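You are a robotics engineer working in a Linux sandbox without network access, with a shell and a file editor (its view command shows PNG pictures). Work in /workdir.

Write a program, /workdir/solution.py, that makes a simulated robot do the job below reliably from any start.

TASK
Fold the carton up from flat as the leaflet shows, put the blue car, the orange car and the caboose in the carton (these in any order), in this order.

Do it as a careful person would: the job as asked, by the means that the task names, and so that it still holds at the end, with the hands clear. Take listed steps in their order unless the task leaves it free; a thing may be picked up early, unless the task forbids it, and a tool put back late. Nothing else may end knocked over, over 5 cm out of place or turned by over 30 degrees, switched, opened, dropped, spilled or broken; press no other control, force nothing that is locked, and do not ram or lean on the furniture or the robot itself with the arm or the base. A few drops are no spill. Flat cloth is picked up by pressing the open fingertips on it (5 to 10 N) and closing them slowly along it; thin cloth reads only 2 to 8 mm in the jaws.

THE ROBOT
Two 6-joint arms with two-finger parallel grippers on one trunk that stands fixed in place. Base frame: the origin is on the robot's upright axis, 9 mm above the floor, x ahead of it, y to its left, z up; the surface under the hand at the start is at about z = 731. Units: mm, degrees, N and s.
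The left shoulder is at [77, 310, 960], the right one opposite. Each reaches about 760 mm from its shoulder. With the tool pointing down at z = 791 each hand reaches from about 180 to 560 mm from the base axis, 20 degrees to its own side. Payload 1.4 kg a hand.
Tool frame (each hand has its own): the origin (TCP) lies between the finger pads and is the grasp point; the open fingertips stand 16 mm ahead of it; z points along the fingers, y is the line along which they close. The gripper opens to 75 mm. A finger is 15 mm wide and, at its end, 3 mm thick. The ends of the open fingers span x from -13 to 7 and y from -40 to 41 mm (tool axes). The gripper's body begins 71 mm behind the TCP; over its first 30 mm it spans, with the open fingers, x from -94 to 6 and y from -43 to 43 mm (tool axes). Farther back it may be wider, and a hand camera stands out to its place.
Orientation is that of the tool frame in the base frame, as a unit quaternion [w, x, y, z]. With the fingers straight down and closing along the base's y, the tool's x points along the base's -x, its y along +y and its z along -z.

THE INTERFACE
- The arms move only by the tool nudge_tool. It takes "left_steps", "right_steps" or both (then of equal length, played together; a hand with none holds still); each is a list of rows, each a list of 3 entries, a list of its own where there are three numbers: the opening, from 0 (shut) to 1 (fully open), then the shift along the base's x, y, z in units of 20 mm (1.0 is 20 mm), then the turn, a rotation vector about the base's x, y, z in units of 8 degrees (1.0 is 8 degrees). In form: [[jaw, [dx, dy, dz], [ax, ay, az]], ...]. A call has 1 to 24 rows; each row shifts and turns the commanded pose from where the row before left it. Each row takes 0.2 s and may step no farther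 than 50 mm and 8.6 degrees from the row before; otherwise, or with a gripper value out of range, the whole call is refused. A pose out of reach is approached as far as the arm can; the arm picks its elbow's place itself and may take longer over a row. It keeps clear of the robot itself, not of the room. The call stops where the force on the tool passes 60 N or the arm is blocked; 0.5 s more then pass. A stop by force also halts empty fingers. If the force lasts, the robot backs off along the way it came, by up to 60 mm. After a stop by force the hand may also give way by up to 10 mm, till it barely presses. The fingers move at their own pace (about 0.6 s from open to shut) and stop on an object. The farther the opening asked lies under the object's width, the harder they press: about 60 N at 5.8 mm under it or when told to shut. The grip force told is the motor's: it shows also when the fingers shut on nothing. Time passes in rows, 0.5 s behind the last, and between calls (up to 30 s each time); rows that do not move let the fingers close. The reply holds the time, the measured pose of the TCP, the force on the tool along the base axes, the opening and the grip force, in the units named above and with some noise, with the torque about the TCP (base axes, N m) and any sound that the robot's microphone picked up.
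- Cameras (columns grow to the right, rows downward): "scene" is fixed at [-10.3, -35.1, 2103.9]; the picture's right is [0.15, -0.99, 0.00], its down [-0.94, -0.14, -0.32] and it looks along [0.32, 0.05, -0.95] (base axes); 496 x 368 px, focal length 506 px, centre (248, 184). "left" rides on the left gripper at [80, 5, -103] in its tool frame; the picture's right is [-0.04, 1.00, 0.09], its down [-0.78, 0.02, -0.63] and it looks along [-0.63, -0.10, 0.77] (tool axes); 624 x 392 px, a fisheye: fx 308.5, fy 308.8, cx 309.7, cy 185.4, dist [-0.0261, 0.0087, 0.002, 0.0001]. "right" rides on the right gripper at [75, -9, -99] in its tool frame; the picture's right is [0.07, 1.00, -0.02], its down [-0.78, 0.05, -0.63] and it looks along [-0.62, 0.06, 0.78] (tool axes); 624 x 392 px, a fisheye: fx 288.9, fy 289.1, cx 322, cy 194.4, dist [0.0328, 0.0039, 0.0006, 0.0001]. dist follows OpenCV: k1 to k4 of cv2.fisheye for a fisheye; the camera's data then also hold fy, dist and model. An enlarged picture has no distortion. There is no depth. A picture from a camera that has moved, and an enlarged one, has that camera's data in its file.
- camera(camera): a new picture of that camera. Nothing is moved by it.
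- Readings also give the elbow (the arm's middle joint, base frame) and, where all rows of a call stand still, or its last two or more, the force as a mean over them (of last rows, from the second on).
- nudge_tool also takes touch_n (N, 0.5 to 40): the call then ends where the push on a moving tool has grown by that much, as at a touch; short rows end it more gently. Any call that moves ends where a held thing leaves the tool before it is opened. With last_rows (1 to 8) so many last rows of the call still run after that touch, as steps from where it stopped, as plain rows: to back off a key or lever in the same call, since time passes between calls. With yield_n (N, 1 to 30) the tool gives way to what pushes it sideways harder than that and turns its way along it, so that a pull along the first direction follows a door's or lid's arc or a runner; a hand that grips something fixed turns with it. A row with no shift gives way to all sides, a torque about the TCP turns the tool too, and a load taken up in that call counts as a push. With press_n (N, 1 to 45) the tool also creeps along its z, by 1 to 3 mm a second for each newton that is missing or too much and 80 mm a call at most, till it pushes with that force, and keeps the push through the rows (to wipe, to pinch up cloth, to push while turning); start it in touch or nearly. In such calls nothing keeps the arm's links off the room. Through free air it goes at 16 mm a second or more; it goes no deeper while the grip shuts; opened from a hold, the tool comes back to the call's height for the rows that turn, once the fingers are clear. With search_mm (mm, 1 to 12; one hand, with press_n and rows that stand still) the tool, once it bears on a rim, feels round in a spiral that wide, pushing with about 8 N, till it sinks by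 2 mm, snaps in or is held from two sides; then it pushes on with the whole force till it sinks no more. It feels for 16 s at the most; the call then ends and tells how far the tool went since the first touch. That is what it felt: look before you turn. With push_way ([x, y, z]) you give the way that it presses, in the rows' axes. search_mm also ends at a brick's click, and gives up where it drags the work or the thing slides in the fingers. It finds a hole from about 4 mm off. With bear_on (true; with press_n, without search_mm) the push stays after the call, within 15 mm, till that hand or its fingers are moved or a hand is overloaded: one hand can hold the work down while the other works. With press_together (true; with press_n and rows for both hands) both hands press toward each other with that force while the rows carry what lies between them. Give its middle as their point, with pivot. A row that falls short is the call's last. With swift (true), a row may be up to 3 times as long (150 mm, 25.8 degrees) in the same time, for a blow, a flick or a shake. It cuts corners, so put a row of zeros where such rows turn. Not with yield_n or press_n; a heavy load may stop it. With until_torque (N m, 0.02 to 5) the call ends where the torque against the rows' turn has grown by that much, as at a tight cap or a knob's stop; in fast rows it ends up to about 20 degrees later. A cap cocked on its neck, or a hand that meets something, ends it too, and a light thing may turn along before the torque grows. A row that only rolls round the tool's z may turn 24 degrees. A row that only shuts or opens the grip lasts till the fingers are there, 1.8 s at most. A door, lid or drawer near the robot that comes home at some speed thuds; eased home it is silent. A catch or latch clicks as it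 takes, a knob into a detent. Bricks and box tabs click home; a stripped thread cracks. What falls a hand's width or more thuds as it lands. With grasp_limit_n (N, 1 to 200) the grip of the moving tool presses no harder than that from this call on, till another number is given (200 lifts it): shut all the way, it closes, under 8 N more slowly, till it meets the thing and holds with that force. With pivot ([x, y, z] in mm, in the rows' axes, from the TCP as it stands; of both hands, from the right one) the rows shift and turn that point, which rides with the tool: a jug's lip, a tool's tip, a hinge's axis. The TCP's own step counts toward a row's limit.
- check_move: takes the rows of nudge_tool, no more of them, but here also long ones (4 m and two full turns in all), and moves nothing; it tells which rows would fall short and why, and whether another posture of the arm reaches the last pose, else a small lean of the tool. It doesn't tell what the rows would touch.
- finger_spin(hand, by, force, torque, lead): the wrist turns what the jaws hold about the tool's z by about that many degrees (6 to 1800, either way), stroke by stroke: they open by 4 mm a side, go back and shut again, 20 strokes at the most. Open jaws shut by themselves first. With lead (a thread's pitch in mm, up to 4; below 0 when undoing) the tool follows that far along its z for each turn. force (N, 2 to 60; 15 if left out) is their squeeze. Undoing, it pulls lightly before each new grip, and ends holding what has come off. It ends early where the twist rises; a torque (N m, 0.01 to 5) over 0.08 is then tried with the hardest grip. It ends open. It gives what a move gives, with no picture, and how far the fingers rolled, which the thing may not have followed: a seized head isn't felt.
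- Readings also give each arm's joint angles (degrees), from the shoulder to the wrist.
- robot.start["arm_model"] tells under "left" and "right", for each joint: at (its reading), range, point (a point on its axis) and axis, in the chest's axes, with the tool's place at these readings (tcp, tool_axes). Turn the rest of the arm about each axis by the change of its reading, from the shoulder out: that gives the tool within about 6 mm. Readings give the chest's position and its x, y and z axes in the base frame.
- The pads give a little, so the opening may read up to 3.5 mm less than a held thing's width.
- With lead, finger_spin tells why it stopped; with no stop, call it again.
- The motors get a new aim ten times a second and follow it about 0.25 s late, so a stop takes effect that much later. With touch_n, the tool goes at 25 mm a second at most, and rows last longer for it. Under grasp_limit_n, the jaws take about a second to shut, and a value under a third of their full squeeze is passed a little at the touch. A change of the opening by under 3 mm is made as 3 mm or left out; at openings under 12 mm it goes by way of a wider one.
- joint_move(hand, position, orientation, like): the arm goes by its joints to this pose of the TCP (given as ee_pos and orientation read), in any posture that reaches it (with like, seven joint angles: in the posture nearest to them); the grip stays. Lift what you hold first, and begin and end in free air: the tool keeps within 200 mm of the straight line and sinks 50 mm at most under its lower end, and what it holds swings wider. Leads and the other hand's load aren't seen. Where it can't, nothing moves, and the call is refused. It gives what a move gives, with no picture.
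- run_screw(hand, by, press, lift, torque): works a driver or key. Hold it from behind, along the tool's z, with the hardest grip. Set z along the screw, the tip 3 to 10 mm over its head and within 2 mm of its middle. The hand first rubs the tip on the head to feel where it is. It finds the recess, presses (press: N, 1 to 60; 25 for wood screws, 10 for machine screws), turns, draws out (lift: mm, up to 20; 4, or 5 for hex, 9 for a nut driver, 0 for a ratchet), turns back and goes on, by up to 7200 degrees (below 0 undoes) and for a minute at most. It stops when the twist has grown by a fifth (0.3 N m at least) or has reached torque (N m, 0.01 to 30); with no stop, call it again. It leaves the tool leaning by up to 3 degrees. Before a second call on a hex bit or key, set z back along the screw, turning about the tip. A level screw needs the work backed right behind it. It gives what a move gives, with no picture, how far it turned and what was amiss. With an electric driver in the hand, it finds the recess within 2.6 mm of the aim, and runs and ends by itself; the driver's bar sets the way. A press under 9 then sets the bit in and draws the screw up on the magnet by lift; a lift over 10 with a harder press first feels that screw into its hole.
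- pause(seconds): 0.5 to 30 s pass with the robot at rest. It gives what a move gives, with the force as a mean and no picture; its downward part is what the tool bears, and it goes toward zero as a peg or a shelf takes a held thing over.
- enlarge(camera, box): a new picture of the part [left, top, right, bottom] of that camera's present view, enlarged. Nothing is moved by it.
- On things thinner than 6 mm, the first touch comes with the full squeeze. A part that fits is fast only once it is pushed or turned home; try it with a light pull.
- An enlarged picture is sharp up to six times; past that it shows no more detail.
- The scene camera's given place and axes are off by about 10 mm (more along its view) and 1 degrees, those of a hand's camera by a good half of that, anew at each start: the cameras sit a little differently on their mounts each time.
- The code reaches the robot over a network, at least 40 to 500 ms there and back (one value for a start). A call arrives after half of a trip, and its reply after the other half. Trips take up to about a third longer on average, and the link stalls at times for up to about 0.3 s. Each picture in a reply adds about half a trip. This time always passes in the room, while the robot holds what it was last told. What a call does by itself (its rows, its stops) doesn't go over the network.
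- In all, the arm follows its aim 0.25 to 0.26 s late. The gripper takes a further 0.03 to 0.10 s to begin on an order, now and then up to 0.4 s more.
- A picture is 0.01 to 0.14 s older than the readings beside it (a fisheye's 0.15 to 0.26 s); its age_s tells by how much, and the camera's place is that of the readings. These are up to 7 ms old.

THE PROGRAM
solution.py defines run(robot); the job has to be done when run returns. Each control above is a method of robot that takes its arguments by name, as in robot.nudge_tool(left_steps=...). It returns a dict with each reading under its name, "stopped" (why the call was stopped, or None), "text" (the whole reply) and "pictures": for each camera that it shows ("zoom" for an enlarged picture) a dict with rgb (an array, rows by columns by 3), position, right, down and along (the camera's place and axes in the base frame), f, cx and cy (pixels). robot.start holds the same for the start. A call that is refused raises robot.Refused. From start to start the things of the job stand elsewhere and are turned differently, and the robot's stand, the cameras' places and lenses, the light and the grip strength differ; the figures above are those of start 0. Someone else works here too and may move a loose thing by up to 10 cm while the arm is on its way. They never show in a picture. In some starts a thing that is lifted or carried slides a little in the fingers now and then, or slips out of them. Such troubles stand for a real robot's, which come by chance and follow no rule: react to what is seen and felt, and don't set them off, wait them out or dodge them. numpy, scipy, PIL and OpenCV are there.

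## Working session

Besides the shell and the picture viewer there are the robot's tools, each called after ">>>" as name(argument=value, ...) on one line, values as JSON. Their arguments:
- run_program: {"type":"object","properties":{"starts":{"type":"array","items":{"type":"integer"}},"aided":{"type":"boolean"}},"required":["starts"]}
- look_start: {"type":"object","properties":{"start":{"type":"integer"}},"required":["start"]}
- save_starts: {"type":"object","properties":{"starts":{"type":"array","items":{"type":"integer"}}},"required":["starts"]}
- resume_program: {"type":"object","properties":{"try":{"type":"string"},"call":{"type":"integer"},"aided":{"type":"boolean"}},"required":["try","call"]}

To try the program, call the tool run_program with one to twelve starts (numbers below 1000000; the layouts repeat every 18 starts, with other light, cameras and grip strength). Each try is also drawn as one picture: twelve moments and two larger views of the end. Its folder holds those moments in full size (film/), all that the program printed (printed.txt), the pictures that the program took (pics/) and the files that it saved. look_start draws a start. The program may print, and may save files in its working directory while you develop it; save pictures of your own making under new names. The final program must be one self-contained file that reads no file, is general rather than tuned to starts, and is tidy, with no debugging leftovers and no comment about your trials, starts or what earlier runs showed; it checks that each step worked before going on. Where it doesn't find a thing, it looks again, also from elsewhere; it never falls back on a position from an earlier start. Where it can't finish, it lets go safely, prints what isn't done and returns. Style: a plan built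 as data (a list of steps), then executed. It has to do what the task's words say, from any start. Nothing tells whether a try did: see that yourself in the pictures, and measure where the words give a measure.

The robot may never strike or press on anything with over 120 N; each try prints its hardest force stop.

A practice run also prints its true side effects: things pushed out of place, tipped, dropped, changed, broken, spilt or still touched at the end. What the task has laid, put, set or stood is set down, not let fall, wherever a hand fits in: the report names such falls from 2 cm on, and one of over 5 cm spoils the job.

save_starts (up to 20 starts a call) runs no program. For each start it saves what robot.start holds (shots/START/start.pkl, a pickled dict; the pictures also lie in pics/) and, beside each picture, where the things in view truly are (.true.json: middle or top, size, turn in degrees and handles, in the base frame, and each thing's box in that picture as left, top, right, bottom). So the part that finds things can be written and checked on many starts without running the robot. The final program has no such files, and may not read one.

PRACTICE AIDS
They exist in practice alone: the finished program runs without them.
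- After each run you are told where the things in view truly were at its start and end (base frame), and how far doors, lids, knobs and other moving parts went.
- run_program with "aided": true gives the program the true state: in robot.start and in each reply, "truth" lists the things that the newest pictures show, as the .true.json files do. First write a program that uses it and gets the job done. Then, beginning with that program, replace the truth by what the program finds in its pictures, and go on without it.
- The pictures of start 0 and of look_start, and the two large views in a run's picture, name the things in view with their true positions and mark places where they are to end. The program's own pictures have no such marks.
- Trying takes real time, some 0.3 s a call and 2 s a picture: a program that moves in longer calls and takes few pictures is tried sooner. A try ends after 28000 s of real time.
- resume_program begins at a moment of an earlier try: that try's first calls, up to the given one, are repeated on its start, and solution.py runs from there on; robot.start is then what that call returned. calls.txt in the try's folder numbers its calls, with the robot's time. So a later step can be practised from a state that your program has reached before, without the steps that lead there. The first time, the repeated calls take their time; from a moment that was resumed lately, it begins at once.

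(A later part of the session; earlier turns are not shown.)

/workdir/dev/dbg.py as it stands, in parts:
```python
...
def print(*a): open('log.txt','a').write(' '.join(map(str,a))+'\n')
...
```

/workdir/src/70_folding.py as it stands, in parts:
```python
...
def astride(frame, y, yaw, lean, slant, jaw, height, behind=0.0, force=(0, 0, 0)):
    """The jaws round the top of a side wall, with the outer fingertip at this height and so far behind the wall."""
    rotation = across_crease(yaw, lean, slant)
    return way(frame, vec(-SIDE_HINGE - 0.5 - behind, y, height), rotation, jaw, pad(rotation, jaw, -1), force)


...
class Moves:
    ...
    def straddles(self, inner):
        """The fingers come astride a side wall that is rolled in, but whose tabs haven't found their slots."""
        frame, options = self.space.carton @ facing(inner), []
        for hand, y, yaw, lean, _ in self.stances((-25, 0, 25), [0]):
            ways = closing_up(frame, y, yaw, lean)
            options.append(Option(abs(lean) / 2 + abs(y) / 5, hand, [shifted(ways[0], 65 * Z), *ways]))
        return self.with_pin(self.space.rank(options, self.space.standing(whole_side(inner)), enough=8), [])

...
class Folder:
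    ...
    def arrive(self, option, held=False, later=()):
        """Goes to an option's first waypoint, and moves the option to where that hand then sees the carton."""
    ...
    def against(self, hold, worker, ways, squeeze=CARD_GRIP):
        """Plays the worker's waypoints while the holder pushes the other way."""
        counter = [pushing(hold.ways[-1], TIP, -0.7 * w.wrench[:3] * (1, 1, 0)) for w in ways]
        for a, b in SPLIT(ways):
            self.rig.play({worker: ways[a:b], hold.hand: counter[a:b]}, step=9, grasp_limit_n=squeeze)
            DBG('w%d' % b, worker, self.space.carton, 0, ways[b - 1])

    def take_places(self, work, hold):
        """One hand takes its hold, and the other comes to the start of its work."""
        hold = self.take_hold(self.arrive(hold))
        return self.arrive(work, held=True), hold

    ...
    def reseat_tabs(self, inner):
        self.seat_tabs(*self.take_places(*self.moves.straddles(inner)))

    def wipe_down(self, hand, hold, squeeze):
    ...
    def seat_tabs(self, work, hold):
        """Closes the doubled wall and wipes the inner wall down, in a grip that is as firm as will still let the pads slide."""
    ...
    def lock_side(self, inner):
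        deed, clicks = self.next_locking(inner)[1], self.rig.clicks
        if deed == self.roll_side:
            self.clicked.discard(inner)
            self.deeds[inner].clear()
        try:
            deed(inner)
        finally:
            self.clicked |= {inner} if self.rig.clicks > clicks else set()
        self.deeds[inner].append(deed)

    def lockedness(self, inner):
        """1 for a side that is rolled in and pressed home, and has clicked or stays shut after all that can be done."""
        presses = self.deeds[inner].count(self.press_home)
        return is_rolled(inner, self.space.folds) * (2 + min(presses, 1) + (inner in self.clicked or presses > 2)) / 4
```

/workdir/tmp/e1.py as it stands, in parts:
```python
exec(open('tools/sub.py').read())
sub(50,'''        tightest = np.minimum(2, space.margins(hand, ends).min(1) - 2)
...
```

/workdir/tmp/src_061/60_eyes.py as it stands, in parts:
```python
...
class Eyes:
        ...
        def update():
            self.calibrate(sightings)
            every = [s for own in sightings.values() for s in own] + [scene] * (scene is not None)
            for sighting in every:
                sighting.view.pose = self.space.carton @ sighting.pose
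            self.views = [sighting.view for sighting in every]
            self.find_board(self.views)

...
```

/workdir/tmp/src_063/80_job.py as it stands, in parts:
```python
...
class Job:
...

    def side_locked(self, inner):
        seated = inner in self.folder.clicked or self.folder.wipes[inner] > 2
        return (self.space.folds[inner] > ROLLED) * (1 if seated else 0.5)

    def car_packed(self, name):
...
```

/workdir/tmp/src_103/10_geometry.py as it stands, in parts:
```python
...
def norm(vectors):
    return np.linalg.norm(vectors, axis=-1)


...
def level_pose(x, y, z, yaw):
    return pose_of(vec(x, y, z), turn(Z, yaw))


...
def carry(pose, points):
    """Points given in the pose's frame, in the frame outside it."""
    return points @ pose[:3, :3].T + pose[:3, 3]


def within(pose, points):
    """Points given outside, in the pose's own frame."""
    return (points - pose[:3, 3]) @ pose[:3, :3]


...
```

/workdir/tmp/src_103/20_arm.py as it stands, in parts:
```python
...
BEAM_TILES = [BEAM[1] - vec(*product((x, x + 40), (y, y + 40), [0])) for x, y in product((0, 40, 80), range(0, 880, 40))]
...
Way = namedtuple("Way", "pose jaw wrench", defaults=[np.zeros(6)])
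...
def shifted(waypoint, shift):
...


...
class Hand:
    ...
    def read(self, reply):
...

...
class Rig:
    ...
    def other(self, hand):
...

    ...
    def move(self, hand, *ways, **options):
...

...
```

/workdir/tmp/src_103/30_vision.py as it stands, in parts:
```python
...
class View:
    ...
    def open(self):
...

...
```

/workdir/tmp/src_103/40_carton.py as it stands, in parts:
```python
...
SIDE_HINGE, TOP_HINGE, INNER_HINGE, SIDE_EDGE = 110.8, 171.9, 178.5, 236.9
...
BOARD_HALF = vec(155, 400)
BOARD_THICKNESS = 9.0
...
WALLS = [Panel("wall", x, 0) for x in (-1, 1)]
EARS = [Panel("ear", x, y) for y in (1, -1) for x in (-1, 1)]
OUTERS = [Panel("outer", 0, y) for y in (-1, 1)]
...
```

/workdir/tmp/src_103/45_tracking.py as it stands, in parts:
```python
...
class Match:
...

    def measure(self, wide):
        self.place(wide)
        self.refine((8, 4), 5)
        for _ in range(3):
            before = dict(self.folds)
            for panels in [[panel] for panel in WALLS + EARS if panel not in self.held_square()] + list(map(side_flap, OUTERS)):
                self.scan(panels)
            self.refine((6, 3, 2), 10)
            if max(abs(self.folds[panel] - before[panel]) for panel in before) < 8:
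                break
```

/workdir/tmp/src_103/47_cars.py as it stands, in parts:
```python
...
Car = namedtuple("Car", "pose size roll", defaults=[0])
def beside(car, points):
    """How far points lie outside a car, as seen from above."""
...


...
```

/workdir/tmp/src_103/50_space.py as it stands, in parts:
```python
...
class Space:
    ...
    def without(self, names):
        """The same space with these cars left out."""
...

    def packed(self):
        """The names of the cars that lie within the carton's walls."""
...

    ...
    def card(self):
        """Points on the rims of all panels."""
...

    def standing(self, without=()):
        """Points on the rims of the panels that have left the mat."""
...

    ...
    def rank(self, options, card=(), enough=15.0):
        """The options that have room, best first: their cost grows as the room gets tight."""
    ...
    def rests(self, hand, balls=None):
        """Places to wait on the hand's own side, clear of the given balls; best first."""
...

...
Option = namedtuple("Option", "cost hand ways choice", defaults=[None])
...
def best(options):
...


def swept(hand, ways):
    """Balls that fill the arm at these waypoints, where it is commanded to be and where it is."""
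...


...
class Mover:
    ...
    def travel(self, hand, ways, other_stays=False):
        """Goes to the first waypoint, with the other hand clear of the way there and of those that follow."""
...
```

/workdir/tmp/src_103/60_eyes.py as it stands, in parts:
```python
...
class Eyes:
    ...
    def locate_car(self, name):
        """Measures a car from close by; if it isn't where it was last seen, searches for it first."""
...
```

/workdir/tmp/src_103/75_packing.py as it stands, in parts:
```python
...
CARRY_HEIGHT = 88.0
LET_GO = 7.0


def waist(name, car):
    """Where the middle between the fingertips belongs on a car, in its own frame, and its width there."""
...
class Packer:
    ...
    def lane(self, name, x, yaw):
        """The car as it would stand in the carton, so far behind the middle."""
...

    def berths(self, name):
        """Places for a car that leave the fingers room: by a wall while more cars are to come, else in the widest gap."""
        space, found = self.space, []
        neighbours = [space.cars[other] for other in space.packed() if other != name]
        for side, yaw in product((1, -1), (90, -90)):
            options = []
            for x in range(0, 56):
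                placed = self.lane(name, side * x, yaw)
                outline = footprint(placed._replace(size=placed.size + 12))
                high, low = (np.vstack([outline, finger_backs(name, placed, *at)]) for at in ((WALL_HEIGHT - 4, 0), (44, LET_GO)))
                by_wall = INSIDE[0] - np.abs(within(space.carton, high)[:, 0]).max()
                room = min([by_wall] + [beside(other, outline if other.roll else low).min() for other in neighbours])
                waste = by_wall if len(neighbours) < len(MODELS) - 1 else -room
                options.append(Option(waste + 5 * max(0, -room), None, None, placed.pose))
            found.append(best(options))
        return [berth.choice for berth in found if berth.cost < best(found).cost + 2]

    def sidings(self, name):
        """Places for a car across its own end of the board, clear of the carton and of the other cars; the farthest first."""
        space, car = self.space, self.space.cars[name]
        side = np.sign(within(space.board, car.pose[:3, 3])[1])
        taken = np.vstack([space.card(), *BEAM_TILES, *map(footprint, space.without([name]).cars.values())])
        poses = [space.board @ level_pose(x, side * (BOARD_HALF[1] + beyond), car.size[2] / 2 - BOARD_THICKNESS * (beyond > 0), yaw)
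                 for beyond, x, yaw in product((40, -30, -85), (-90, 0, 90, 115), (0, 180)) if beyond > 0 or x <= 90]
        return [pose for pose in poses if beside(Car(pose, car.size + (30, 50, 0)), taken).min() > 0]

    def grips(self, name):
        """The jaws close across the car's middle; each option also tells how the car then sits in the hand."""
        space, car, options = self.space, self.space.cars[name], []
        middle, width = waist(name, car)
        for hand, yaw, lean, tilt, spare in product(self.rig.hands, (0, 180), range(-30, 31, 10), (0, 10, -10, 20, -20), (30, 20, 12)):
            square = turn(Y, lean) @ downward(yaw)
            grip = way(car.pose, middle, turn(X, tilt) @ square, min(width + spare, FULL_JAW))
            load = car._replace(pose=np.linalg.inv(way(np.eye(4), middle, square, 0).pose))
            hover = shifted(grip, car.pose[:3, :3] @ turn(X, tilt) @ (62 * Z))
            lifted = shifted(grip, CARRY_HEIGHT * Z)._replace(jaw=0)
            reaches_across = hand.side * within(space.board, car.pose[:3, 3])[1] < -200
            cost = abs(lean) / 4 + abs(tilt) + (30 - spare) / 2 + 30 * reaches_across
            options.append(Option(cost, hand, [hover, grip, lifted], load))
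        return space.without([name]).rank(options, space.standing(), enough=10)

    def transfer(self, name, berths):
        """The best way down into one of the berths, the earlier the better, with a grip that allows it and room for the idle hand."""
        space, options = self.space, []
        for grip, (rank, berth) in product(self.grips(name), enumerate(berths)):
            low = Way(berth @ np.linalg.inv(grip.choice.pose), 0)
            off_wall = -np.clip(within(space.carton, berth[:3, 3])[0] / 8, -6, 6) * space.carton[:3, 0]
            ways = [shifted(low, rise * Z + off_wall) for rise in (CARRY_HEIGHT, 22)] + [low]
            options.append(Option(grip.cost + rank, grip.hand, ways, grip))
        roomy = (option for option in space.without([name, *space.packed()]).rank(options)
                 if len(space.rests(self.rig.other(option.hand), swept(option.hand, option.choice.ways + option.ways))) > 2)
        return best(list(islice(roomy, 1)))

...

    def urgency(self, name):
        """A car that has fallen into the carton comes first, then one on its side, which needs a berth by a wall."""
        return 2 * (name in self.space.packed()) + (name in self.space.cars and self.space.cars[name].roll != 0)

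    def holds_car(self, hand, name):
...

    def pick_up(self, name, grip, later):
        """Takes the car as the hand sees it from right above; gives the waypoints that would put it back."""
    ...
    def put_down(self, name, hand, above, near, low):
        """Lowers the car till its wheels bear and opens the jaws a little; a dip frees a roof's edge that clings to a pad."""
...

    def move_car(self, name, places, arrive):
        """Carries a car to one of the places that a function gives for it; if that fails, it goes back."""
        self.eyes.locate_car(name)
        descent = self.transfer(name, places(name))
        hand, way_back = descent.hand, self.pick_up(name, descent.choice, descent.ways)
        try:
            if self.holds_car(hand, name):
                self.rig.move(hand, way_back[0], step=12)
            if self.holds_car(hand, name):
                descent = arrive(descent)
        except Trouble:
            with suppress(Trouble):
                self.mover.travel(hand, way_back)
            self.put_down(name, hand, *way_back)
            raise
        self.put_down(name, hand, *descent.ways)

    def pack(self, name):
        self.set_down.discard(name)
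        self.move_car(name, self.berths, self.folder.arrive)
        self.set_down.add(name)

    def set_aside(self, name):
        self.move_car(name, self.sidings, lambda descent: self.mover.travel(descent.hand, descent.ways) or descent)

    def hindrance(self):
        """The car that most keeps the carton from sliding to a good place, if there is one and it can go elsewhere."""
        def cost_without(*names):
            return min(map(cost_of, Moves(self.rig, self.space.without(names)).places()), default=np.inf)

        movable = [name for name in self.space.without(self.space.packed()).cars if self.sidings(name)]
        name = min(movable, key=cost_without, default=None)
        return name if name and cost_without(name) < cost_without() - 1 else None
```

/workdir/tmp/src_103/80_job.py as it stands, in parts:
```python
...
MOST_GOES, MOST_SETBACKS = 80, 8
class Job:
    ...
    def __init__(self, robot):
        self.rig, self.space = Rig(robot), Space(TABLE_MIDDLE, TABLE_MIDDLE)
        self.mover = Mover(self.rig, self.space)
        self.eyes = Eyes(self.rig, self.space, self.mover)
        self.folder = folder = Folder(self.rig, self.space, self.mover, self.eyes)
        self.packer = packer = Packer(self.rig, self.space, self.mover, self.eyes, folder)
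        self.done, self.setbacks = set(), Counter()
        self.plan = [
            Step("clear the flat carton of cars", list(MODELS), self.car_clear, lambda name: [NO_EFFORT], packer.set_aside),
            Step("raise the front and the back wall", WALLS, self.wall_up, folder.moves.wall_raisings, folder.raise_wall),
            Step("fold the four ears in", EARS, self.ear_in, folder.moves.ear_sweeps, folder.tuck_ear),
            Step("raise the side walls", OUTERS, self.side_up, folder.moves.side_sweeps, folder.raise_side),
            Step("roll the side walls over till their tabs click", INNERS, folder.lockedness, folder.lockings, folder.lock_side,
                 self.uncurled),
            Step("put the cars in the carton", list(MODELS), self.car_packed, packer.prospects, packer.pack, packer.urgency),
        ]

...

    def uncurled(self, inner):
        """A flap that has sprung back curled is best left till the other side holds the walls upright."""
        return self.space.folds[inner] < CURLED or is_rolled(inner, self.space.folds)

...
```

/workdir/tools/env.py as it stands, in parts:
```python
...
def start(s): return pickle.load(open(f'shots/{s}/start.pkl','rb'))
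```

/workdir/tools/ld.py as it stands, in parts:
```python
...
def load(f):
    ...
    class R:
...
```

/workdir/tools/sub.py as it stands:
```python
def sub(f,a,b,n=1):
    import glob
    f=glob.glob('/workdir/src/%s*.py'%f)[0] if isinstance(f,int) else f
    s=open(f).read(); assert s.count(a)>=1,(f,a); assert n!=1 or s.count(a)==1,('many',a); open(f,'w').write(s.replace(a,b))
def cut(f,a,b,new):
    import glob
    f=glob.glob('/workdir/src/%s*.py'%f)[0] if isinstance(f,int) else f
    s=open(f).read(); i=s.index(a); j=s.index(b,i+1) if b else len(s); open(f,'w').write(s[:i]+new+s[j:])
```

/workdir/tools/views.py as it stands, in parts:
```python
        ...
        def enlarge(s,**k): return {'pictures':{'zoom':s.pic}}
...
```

```bash
cd /workdir && export OMP_NUM_THREADS=1; python3 - <<'E'
exec(open('tools/sub.py').read())
sub(45,'''    def measure(self, wide):
''','''    def measure(self, wide):
        """Measures a carton that no hand holds; there, only an inner wall that is rolled in keeps an outer wall upright."""
''')
sub(45,'''for panel in before) < 8:
                break
''','''for panel in before) < 8:
                break
        self.folds.update({inner: 179.0 for outer, inner in map(side_flap, OUTERS) if self.folds[outer] > 82})
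''')
sub(70,'''            options.append(Option(abs(lean) / 2 + abs(y) / 5, hand, [shifted(ways[0], 65 * Z), *ways]))
''','''            descent = [astride(frame, y, yaw, lean, 0, 40, height, 15) for height in (88, 30)]
            options.append(Option(abs(lean) / 2 + abs(y) / 5, hand, descent + ways))
''')
sub(70,'''        self.seat_tabs(*self.take_places(*self.moves.straddles(inner)))
''','''        work, hold = self.take_places(*self.moves.straddles(inner))
        self.against(hold, work.hand, work.ways[1:2])
        self.seat_tabs(work, hold)
''')
sub(70,'''            self.clicked.discard(inner)
''','')
sub(80,'''INNERS, folder.lockedness, folder.lockings''','''INNERS, self.side_locked, folder.lockings''')
sub(80,'''    def uncurled(self''','''    def side_locked(self, inner):
        return self.folder.lockedness(inner) * (1 + (self.setbacks[inner] > MOST_SETBACKS - 2))

    def uncurled(self''')
# packing: places are options with a cost
sub(75,'''        return [berth.choice for berth in found if berth.cost < best(found).cost + 2]
''','''        return [berth._replace(cost=rank) for rank, berth in enumerate(found) if berth.cost < best(found).cost + 2]
''')
cut(75,'    def sidings(self','    def grips(self','''    def free_places(self, name, spots):
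        """Those spots (cost, x, y and yaw on the board) where the car would stand clear of the carton and the other cars."""
        space, size, places = self.space, self.space.cars[name].size, []
        taken = np.vstack([space.card(), *BEAM_TILES, *map(footprint, space.without([name]).cars.values())])
        for cost, x, y, yaw in spots:
            pose = space.board @ level_pose(x, y, size[2] / 2 - BOARD_THICKNESS * (abs(y) > BOARD_HALF[1]), yaw)
            if beside(Car(pose, size + (30, 50, 0)), taken).min() > 0 and norm(within(space.carton, pose[:3, 3])) > SIDE_HINGE:
                places.append(Option(cost, None, None, pose))
        return sorted(places, key=cost_of)

    def sidings(self, name):
        """Places for a car across its own end of the board, farther out than it is; the farther the better."""
        y = within(self.space.board, self.space.cars[name].pose[:3, 3])[1]
        return self.free_places(name, [
            ((440 - out) / 4, x, np.sign(y) * out, yaw) for out, x, yaw in product((440, 370, 315), (-90, 0, 90, 115), (0, 180))
            if out > abs(y) + 25 and (out > BOARD_HALF[1] or x <= 90)])

    def stopovers(self, name):
        """Places beside the carton, where a car can be taken anew."""
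        side = np.sign(within(self.space.carton, self.space.cars[name].pose[:3, 3])[1])
        handy = within(self.space.board, carry(self.space.carton, side * 200 * Y))
        return self.free_places(name, [
            (norm(handy - (x, y, 0)) / 8, x, y, yaw) for x, y, yaw in product((-60, 0, 60), range(-320, 321, 40), range(0, 360, 45))])[:32]

''')
sub(75,'''        for hand, yaw, lean, tilt, spare in product(self.rig.hands, (0, 180), range(-30, 31, 10), (0, 10, -10, 20, -20), (30, 20, 12)):
''','''        for hand, yaw, lean, tilt, spare in product(self.rig.hands, (0, 180), leans, tilts, (30, 20, 12)):
''')
sub(75,'''    def grips(self, name):
        """The jaws close across the car's middle; each option also tells how the car then sits in the hand."""
''','''    def grips(self, name):
        """Grips from above; where there are none, slanting ones, which reach farther."""
        return (self.grips_at(name, range(-30, 31, 10), range(-20, 21, 10))
                or self.grips_at(name, range(-50, 51, 10), range(-40, 41, 10)))

    def grips_at(self, name, leans, tilts):
        """The jaws close across the car's middle; each option also tells how the car then sits in the hand."""
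''')
cut(75,'    def transfer(self','    def urgency','''    def transfer(self, name, places):
        """The best way down to one of the places, with a grip that allows it and room for the idle hand."""
        space, options = self.space, []
        for grip, place in islice(product(self.grips(name), places), 4000):
            low = Way(place.choice @ np.linalg.inv(grip.choice.pose), 0)
            off_wall = -np.clip(within(space.carton, place.choice[:3, 3])[0] / 8, -6, 6) * space.carton[:3, 0]
            ways = [shifted(low, rise * Z + off_wall) for rise in (CARRY_HEIGHT, 22)] + [low]
            options.append(Option(grip.cost + place.cost, grip.hand, ways, grip))
        roomy = (option for option in space.without([name, *space.packed()]).rank(options, space.standing(WALLS + EARS))
                 if len(space.rests(self.rig.other(option.hand), swept(option.hand, option.choice.ways + option.ways))) > 2)
        return best(list(islice(roomy, 1)))

    def effort(self, name, places):
        """How hard it is to carry a car to one of the places."""
        return self.folder.moves.effort(lambda name: [self.transfer(name, places)], name)

    def prospects(self, name):
        """How hard a car is to pack; while the carton is empty and easy to move, how hard the hardest car is."""
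        cars = self.space.cars
        if self.space.packed():
            efforts = [self.effort(name, self.berths(name))] if name in cars else []
        else:
            efforts = [self.effort(other, [Option(0, None, None, self.lane(other, 0, yaw).pose) for yaw in (90, -90)]) for other in cars]
        return [Option(min(max(efforts, default=0), STOPOVER), None, None)]

''')
sub(75,'LET_GO = 7.0\n','LET_GO = 7.0\n# A car that is harder than this to pack in one go is first brought nearer.\nSTOPOVER = 70.0\n')
cut(75,'    def move_car(self','    def hindrance','''    def move_car(self, name, places, arrive):
        """Carries a car to one of the places; if that fails, it goes back."""
        descent = self.transfer(name, places)
        hand, way_back = descent.hand, self.pick_up(name, descent.choice, descent.ways)
        try:
            if self.holds_car(hand, name):
                self.rig.move(hand, way_back[0], step=12)
            if self.holds_car(hand, name):
                descent = arrive(descent)
        except Trouble:
            with suppress(Trouble):
                self.mover.travel(hand, way_back)
            self.put_down(name, hand, *way_back)
            raise
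        self.put_down(name, hand, *descent.ways)

    def come_over(self, descent):
        self.mover.travel(descent.hand, descent.ways)
        return descent

    def pack(self, name):
        self.set_down.discard(name)
        far = norm(within(self.space.carton, self.eyes.locate_car(name).pose[:3, 3])) > 250
        direct = self.effort(name, self.berths(name))
        if direct == np.inf or (far and direct > STOPOVER and self.effort(name, self.stopovers(name)) < direct + 20):
            return self.move_car(name, self.stopovers(name), self.come_over)
        self.move_car(name, self.berths(name), self.folder.arrive)
        self.set_down.add(name)

    def set_aside(self, name):
        self.eyes.locate_car(name)
        self.move_car(name, self.sidings(name), self.come_over)

''')
sub(75,'''        movable = [name for name in self.space.without(self.space.packed()).cars if self.sidings(name)]
        name = min(movable, key=cost_without, default=None)
        return name if name and cost_without(name) < cost_without() - 1 else None
''','''        outside = self.space.without(self.space.packed()).cars
        ends = {name: within(self.space.board, car.pose[:3, 3])[1] > 0 for name, car in outside.items()}
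        costs = {name: (cost_without(*[other for other in ends if ends[other] == ends[name]]), cost_without(name))
                 for name in outside if self.effort(name, self.sidings(name)) < np.inf}
        name = min(costs, key=costs.get, default=None)
        return name if name and costs[name][0] < cost_without() - 1 else None
''')
E
cat > tmp/q.py <<'E'
exec(open('tools/ld.py').read())
import time
def show(pk,n,P,sp):
    t=time.time()
    try:
        d=pk.transfer(n,P); g=d.choice; R=g.ways[1].pose[:3,:3]; end=d.ways[-1].pose@g.choice.pose
        return 'cost %.0f grip %.0f %s z%s to %s (%.1fs)'%(d.cost,g.cost,d.hand.name,(100*R[:,2]),within(sp.board,end[:3,3]),time.time()-t)
    except NoRoom: return 'none of %d'%len(P)
for r,n in (('148',76),('148',338),('148',481)):
    job=load('runs/108_start%s/state_%d.pkl'%(r,n)); sp=job.space; pk=job.packer
    for k in sp.cars: print(n,k,show(pk,k,pk.sidings(k),sp))
    if n>100: print('hindrance',pk.hindrance())
for r,n in (('133',631),('133',687),('133',538),('101',579),('130',612)):
    f=min(glob.glob('runs/108_start%s/state_*.pkl'%r),key=lambda f:abs(int(re.findall(r'(\d+).pkl',f)[0])-n))
    job=load(f); sp=job.space; pk=job.packer
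    for k in sp.without(sp.packed()).cars: print(r,n,k,within(sp.board,sp.cars[k].pose[:3,3]),len(pk.grips(k)),show(pk,k,pk.berths(k),sp),'| stop',show(pk,k,pk.stopovers(k),sp))
E
python3 tmp/q.py
```

```text
76 blue car cost 5 grip 5 right z[ 11.  33. -94.] to [ 115. -440.   14.] (0.1s)
76 orange car cost 10 grip 10 right z[ 34.   7. -94.] to [ -90. -440.   15.] (0.2s)
76 caboose cost 0 grip 0 left z[   0.    0. -100.] to [ 90. 440.  16.] (0.1s)
338 orange car cost 0 grip 0 right z[   0.    0. -100.] to [ -90. -440.   15.] (0.2s)
338 caboose cost 0 grip 0 left z[   0.    0. -100.] to [ 90. 440.  16.] (0.1s)
338 blue car cost 5 grip 5 right z[ 29.  18. -94.] to [ 115. -440.   14.] (0.1s)
hindrance blue car
481 orange car cost 0 grip 0 right z[   0.    0. -100.] to [ -90. -440.   15.] (0.2s)
481 caboose cost 0 grip 0 left z[   0.    0. -100.] to [ 90. 440.  16.] (0.1s)
481 blue car cost 5 grip 5 right z[ 30.  17. -94.] to [ 115. -440.   14.] (0.1s)
hindrance blue car
133 631 orange car [-100. -437.   15.] 60 none of 2 | stop cost 2 grip 0 right z[   0.    0. -100.] to [  -0. -280.   24.] (0.4s)
133 631 caboose [288. 363.  14.] 30 cost 11 grip 10 left z[ 62.  18. -77.] to [ 65. -97.  26.] (0.4s) | stop cost 14 grip 10 left z[ 62.  18. -77.] to [  0. 120.  23.] (0.5s)
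133 687 caboose [296. 368.  14.] 24 cost 19 grip 18 left z[ 62.  18. -77.] to [  17. -157.   26.] (0.4s) | stop cost 21 grip 18 left z[ 62.  18. -77.] to [-0. 40. 23.] (0.5s)
133 538 caboose [132. 320.  19.] 45 cost 2 grip 2 left z[ 15.   8. -98.] to [ 67. -91.  27.] (0.1s) | stop cost 7 grip 2 left z[ 15.   8. -98.] to [ 60. 120.  24.] (0.3s)
133 538 blue car [  96. -270.   23.] 81 cost 6 grip 5 right z[ 26.  23. -94.] to [ 69. -92.  26.] (0.2s) | stop cost 5 grip 2 right z[ 13.  11. -98.] to [ -60. -240.   23.] (0.4s)
133 538 orange car [-100. -438.   15.] 60 none of 4 | stop cost 2 grip 0 right z[   0.    0. -100.] to [ -60. -240.   24.] (0.4s)
101 579 caboose [-73. 294.  26.] 57 cost 6 grip 2 left z[ 15.  -8. -98.] to [-47. -55.  29.] (0.1s) | stop cost 9 grip 0 left z[   0.    0. -100.] to [-60. 160.  26.] (0.4s)
101 579 blue car [  12. -296.   23.] 62 cost 1 grip 0 right z[   0.    0. -100.] to [34.  7. 26.] (0.1s) | stop cost 7 grip 0 right z[   0.    0. -100.] to [  60. -200.   23.] (0.4s)
101 579 orange car [  67. -374.   24.] 61 cost 7 grip 7 right z[   0.    0. -100.] to [34.  8. 27.] (0.2s) | stop cost 69 grip 27 right z[-49.  11. -87.] to [ 60. 120.  24.] (0.4s)
130 612 caboose [107. 291.  20.] 24 cost 1 grip 0 left z[   0.    0. -100.] to [  64. -122.   27.] (0.1s) | stop cost 3 grip 0 left z[   0.    0. -100.] to [60. 80. 24.] (0.2s)
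130 612 orange car [ -83. -388.   20.] 96 cost 3 grip 0 right z[   0.    0. -100.] to [-33. -86.  27.] (0.2s) | stop cost 2 grip 0 right z[   0.    0. -100.] to [ -60. -280.   24.] (0.5s)
130 612 blue car [  97. -436.   14.] 24 cost 5 grip 5 right z[ 29.  18. -94.] to [  65. -122.   26.] (0.1s) | stop cost 7 grip 5 right z[ 29.  18. -94.] to [ -60. -280.   23.] (0.2s)
```

```bash
cd /workdir; cat > solution.py <<'E'
import numpy as np
def show(tag,r):
    print(tag,r['right_ee_pos'],r['right_gripper_width'],r['right_finger_force'],r['right_wrist_force'],*[(t['centre'],t['yaw'],t['tilt']) for t in r.get('truth',[]) if t['name']=='orange car'])
def run(robot):
    show('start',robot.start); print(robot.start['right_orientation'],[t['size'] for t in robot.start['truth'] if t['name']=='orange car'])
    robot.enlarge(camera='right',box=[200,100,440,300])
    j=(robot.start['right_gripper_width']+7)/75
    def go(tag,j,dz):
        show(tag,robot.nudge_tool(right_steps=[[j,[0,0,z/20],[0,0,0]] for z in dz]))
    go('dip+up',j,[0,0,-3,-3,-3,0,9.75,9.75,9.75])
    robot.enlarge(camera='right',box=[200,100,440,300])
    go('wider',j+4/75,[0,0])
    go('wider',j+8/75,[0,0])
    robot.enlarge(camera='right',box=[200,100,440,300])
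E
```

```text
(no output)
```

>>> resume_program(try="108_start101", call=644, aided=true)

```text
start 101: the program ran to its end; ended at 1412 s after 6 calls; force stops 1, the hardest at 60 N; side effects: fruit car is still touched; stock box front is still touched; picture: runs/109_start101/film.png
truly, at the start (base frame, mm): carton middle [429.0, -65.0, 742.0], turned -114.0 degrees; blue car middle [286.0, -329.0, 765.0], turned 141.0 degrees; carton inside top [433.0, -66.0, 744.0], turned -114.0 degrees; orange car middle [293.0, -425.0, 766.0], turned -13.0 degrees; caboose middle [520.0, 222.0, 768.0], turned -26.0 degrees; carton right inner wall middle [343.0, -254.0, 742.0], turned to 0.0 degrees (shut 90.0, open 0.0); carton right wall top middle [357.0, -224.0, 742.0], turned to 0.0 degrees (shut 90.0, open 0.0); carton right outer wall middle [371.0, -193.0, 742.0], turned to 0.0 degrees (shut 90.0, open 0.0); carton right front ear middle [269.0, -150.0, 742.0], turned to 0.0 degrees (shut 90.0, open 0.0); carton right back ear middle [470.0, -242.0, 742.0], turned to 0.0 degrees (shut 90.0, open 0.0); carton front wall middle [327.0, -18.0, 742.0], turned to 0.0 degrees (shut 90.0, open 0.0); stock box kit board middle [433.0, -65.0, 736.0], turned -122.0 degrees; carton back wall middle [531.0, -111.0, 742.0], turned to 0.0 degrees (shut 90.0, open 0.0); carton left front ear middle [388.0, 113.0, 742.0], turned to 0.0 degrees (shut 90.0, open 0.0); carton left inner wall middle [516.0, 125.0, 742.0], turned to 0.0 degrees (shut 90.0, open 0.0); carton left wall top middle [502.0, 95.0, 742.0], turned to 0.0 degrees (shut 90.0, open 0.0)
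truly, at the end (base frame, mm): carton middle [407.0, -86.0, 742.0], turned -83.0 degrees; blue car middle [466.0, -81.0, 768.0], turned -83.0 degrees; carton inside top [411.0, -86.0, 744.0], turned -83.0 degrees; orange car middle [349.0, -95.0, 784.0], turned 97.0 degrees; caboose middle [519.0, 221.0, 768.0], turned -26.0 degrees; carton front wall middle [326.0, -96.0, 773.0], turned to 89.0 degrees (shut 90.0, open 0.0); stock box kit board middle [432.0, -66.0, 736.0], turned -122.0 degrees; carton right front ear middle [375.0, -198.0, 772.0], turned to 89.7 degrees (shut 90.0, open 0.0); carton left front ear middle [350.0, 16.0, 772.0], turned to 89.7 degrees (shut 90.0, open 0.0); carton right wall top middle [419.0, -193.0, 803.0], turned to 90.4 degrees (shut 90.0, open 0.0); carton right inner wall middle [419.0, -189.0, 773.0], turned to 88.9 degrees (shut 90.0, open 0.0); carton left wall top middle [395.0, 21.0, 803.0], turned to 89.4 degrees (shut 90.0, open 0.0); carton left inner wall middle [395.0, 17.0, 773.0], turned to 89.9 degrees (shut 90.0, open 0.0); carton right outer wall middle [420.0, -196.0, 773.0], turned to 89.5 degrees (shut 90.0, open 0.0); carton left outer wall middle [394.0, 24.0, 773.0], turned to 89.5 degrees (shut 90.0, open 0.0); carton back wall middle [488.0, -77.0, 773.0], turned to 90.0 degrees (shut 90.0, open 0.0)
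truly, parts that move: carton right inner wall turns from 90 (shut) to 0 (open) degrees: 0 at the start, -2.6 to 114.6 on the way, 88.9 at the end; carton right wall top turns from 90 (shut) to 0 (open) degrees: 0 at the start, 0 to 99.8 on the way, 90.4 at the end; carton right outer wall turns from 90 (shut) to 0 (open) degrees: 0 at the start, 0 to 90.4 on the way, 89.5 at the end; carton right front ear turns from 90 (shut) to 0 (open) degrees: 0 at the start, -1.8 to 92.2 on the way, 89.7 at the end; carton right back ear turns from 90 (shut) to 0 (open) degrees: 0 at the start, -1.1 to 121.5 on the way, 89.7 at the end; carton front wall turns from 90 (shut) to 0 (open) degrees: 0 at the start, 0 to 94.9 on the way, 89 at the end; carton back wall turns from 90 (shut) to 0 (open) degrees: 0 at the start, 0 to 96.3 on the way, 90 at the end; carton left front ear turns from 90 (shut) to 0 (open) degrees: 0 at the start, -1.8 to 113.3 on the way, 89.7 at the end
start [346.6, -82.7, 793.6] 35.0 8.3 [-0.4, 0.6, 5.0] ([357.0, -93.0, 769.0], 97.0, 0)
[-0.039, 0.713, -0.7, -0.002] [[152.0, 36.0, 46.0]]
dip+up [347.6, -82.4, 809.3] 42.2 0.0 [1.4, 0.7, -4.7] ([354.0, -94.0, 782.0], 96.0, 2)
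wider [346.5, -83.8, 809.3] 45.9 0.1 [-0.2, -0.3, -4.8] ([351.0, -95.0, 783.0], 96.0, 3)
wider [346.7, -83.2, 810.6] 50.0 0.0 [-0.7, -1.8, -3.1] ([349.0, -95.0, 784.0], 97.0, 3)
```

```bash
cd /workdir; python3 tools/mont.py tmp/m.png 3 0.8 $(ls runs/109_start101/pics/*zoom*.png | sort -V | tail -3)
```

```text
(no output)
```

View /workdir/tmp/m.png

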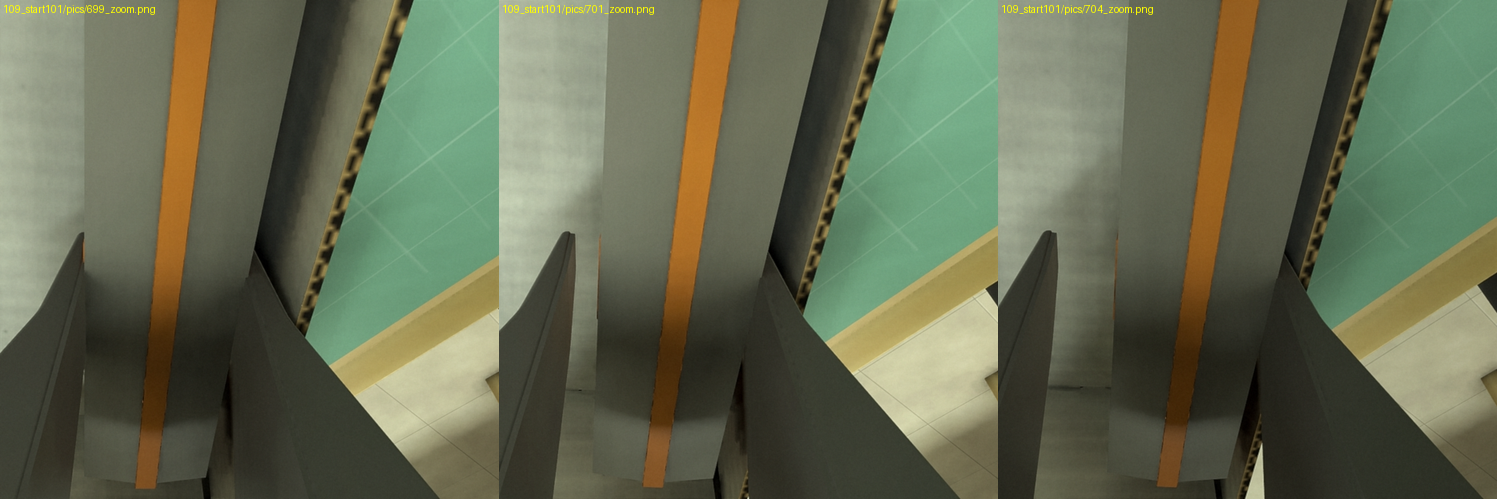

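```bash
cd /workdir && cat > solution.py <<'E'
import numpy as np
from scipy.spatial.transform import Rotation as Ro
def show(tag,r):
    print(tag,r['right_ee_pos'],r['right_gripper_width'],r['right_wrist_force'],*[(t['centre'],t['yaw'],t['tilt']) for t in r.get('truth',[]) if t['name']=='orange car'])
def run(robot):
    j=(robot.start['right_gripper_width']+7)/75
    y=Ro.from_quat(np.roll(robot.start['right_orientation'],-1)).as_matrix()[:,1]
    def go(tag,rows):
        show(tag,robot.nudge_tool(right_steps=[[j,[0,0,z/20],(y*a/8).tolist()] for z,a in rows]))
    go('dip',[(0,0),(0,0),(-3,0),(-3,0),(-3,0),(0,0)])
    go('rock',[(0,5),(0,5),(0,0),(0,-5),(0,-5)])
    go('up',[(10,0)]*3)
    go('dip16',[(-10,0)]*3+[(-7,0),(0,0)])
    go('up',[(12,0)]*3)
    go('dip24',[(-11,0)]*4+[(0,0)])
    go('up',[(11,0)]*4)
E
```

```text
(no output)
```

>>> resume_program(try="108_start101", call=644, aided=true)

```text
start 101: the program ran to its end; ended at 1418 s after 7 calls; force stops 0; side effects: the hand isn't clear of fruit car; picture: runs/110_start101/film.png
truly, at the start (base frame, mm): carton middle [429.0, -65.0, 742.0], turned -114.0 degrees; blue car middle [286.0, -329.0, 765.0], turned 141.0 degrees; carton inside top [433.0, -66.0, 744.0], turned -114.0 degrees; orange car middle [293.0, -425.0, 766.0], turned -13.0 degrees; caboose middle [520.0, 222.0, 768.0], turned -26.0 degrees; carton right inner wall middle [343.0, -254.0, 742.0], turned to 0.0 degrees (shut 90.0, open 0.0); carton right wall top middle [357.0, -224.0, 742.0], turned to 0.0 degrees (shut 90.0, open 0.0); carton right outer wall middle [371.0, -193.0, 742.0], turned to 0.0 degrees (shut 90.0, open 0.0); carton right front ear middle [269.0, -150.0, 742.0], turned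 to 0.0 degrees (shut 90.0, open 0.0); carton right back ear middle [470.0, -242.0, 742.0], turned to 0.0 degrees (shut 90.0, open 0.0); carton front wall middle [327.0, -18.0, 742.0], turned to 0.0 degrees (shut 90.0, open 0.0); stock box kit board middle [433.0, -65.0, 736.0], turned -122.0 degrees; carton back wall middle [531.0, -111.0, 742.0], turned to 0.0 degrees (shut 90.0, open 0.0); carton left front ear middle [388.0, 113.0, 742.0], turned to 0.0 degrees (shut 90.0, open 0.0); carton left inner wall middle [516.0, 125.0, 742.0], turned to 0.0 degrees (shut 90.0, open 0.0); carton left wall top middle [502.0, 95.0, 742.0], turned to 0.0 degrees (shut 90.0, open 0.0)
truly, at the end (base frame, mm): carton middle [401.0, -88.0, 742.0], turned -81.0 degrees; blue car middle [459.0, -79.0, 768.0], turned -80.0 degrees; carton inside top [405.0, -87.0, 744.0], turned -81.0 degrees; orange car middle [355.0, -94.0, 769.0], turned 98.0 degrees; caboose middle [519.0, 221.0, 768.0], turned -26.0 degrees; carton front wall middle [320.0, -101.0, 773.0], turned to 89.0 degrees (shut 90.0, open 0.0); stock box kit board middle [432.0, -66.0, 736.0], turned -122.0 degrees; carton left front ear middle [339.0, 11.0, 772.0], turned to 89.7 degrees (shut 90.0, open 0.0); carton right front ear middle [374.0, -201.0, 772.0], turned to 89.7 degrees (shut 90.0, open 0.0); carton left wall top middle [384.0, 19.0, 803.0], turned to 89.4 degrees (shut 90.0, open 0.0); carton right wall top middle [418.0, -194.0, 803.0], turned to 90.4 degrees (shut 90.0, open 0.0); carton left inner wall middle [384.0, 15.0, 773.0], turned to 89.9 degrees (shut 90.0, open 0.0); carton right inner wall middle [418.0, -190.0, 773.0], turned to 88.9 degrees (shut 90.0, open 0.0); carton left outer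 wall middle [383.0, 22.0, 773.0], turned to 89.5 degrees (shut 90.0, open 0.0); carton right outer wall middle [419.0, -197.0, 773.0], turned to 89.5 degrees (shut 90.0, open 0.0); carton back wall middle [481.0, -74.0, 773.0], turned to 90.0 degrees (shut 90.0, open 0.0)
truly, parts that move: carton right inner wall turns from 90 (shut) to 0 (open) degrees: 0 at the start, 0 to 88.9 on the way, 88.9 at the end; carton right wall top turns from 90 (shut) to 0 (open) degrees: 0 at the start, 0 to 90.4 on the way, 90.4 at the end; carton right outer wall turns from 90 (shut) to 0 (open) degrees: 0 at the start, 0 to 89.6 on the way, 89.5 at the end; carton right front ear turns from 90 (shut) to 0 (open) degrees: 0 at the start, 0 to 89.7 on the way, 89.7 at the end; carton right back ear turns from 90 (shut) to 0 (open) degrees: 0 at the start, 0 to 0 on the way, 0 at the end; carton front wall turns from 90 (shut) to 0 (open) degrees: 0 at the start, 0 to 89.2 on the way, 89 at the end; carton back wall turns from 90 (shut) to 0 (open) degrees: 0 at the start, 0 to 90.1 on the way, 90 at the end; carton left front ear turns from 90 (shut) to 0 (open) degrees: 0 at the start, 0 to 89.7 on the way, 89.7 at the end
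dip [346.1, -84.0, 790.0] 41.8 [0.1, -2.0, 7.9] ([355.0, -94.0, 769.0], 97.0, 1)
rock [345.5, -87.8, 781.9] 41.8 [3.9, 5.0, -1.9] ([353.0, -93.0, 769.0], 101.0, 0)
up [346.4, -84.0, 809.2] 42.2 [0.1, 0.3, -4.1] ([353.0, -93.0, 769.0], 100.0, 1)
dip16 [346.2, -83.4, 777.4] 41.8 [-0.2, -0.7, 4.2] ([353.0, -93.0, 769.0], 100.0, 0)
up [346.8, -83.9, 807.5] 42.2 [0.5, 2.5, -3.3] ([353.0, -93.0, 769.0], 99.0, 1)
dip24 [349.6, -83.5, 769.4] 41.8 [-3.0, -3.1, 5.1] ([356.0, -93.0, 769.0], 98.0, 0)
up [347.1, -83.8, 808.1] 42.2 [1.9, -0.4, -4.3] ([355.0, -94.0, 769.0], 98.0, 0)
```

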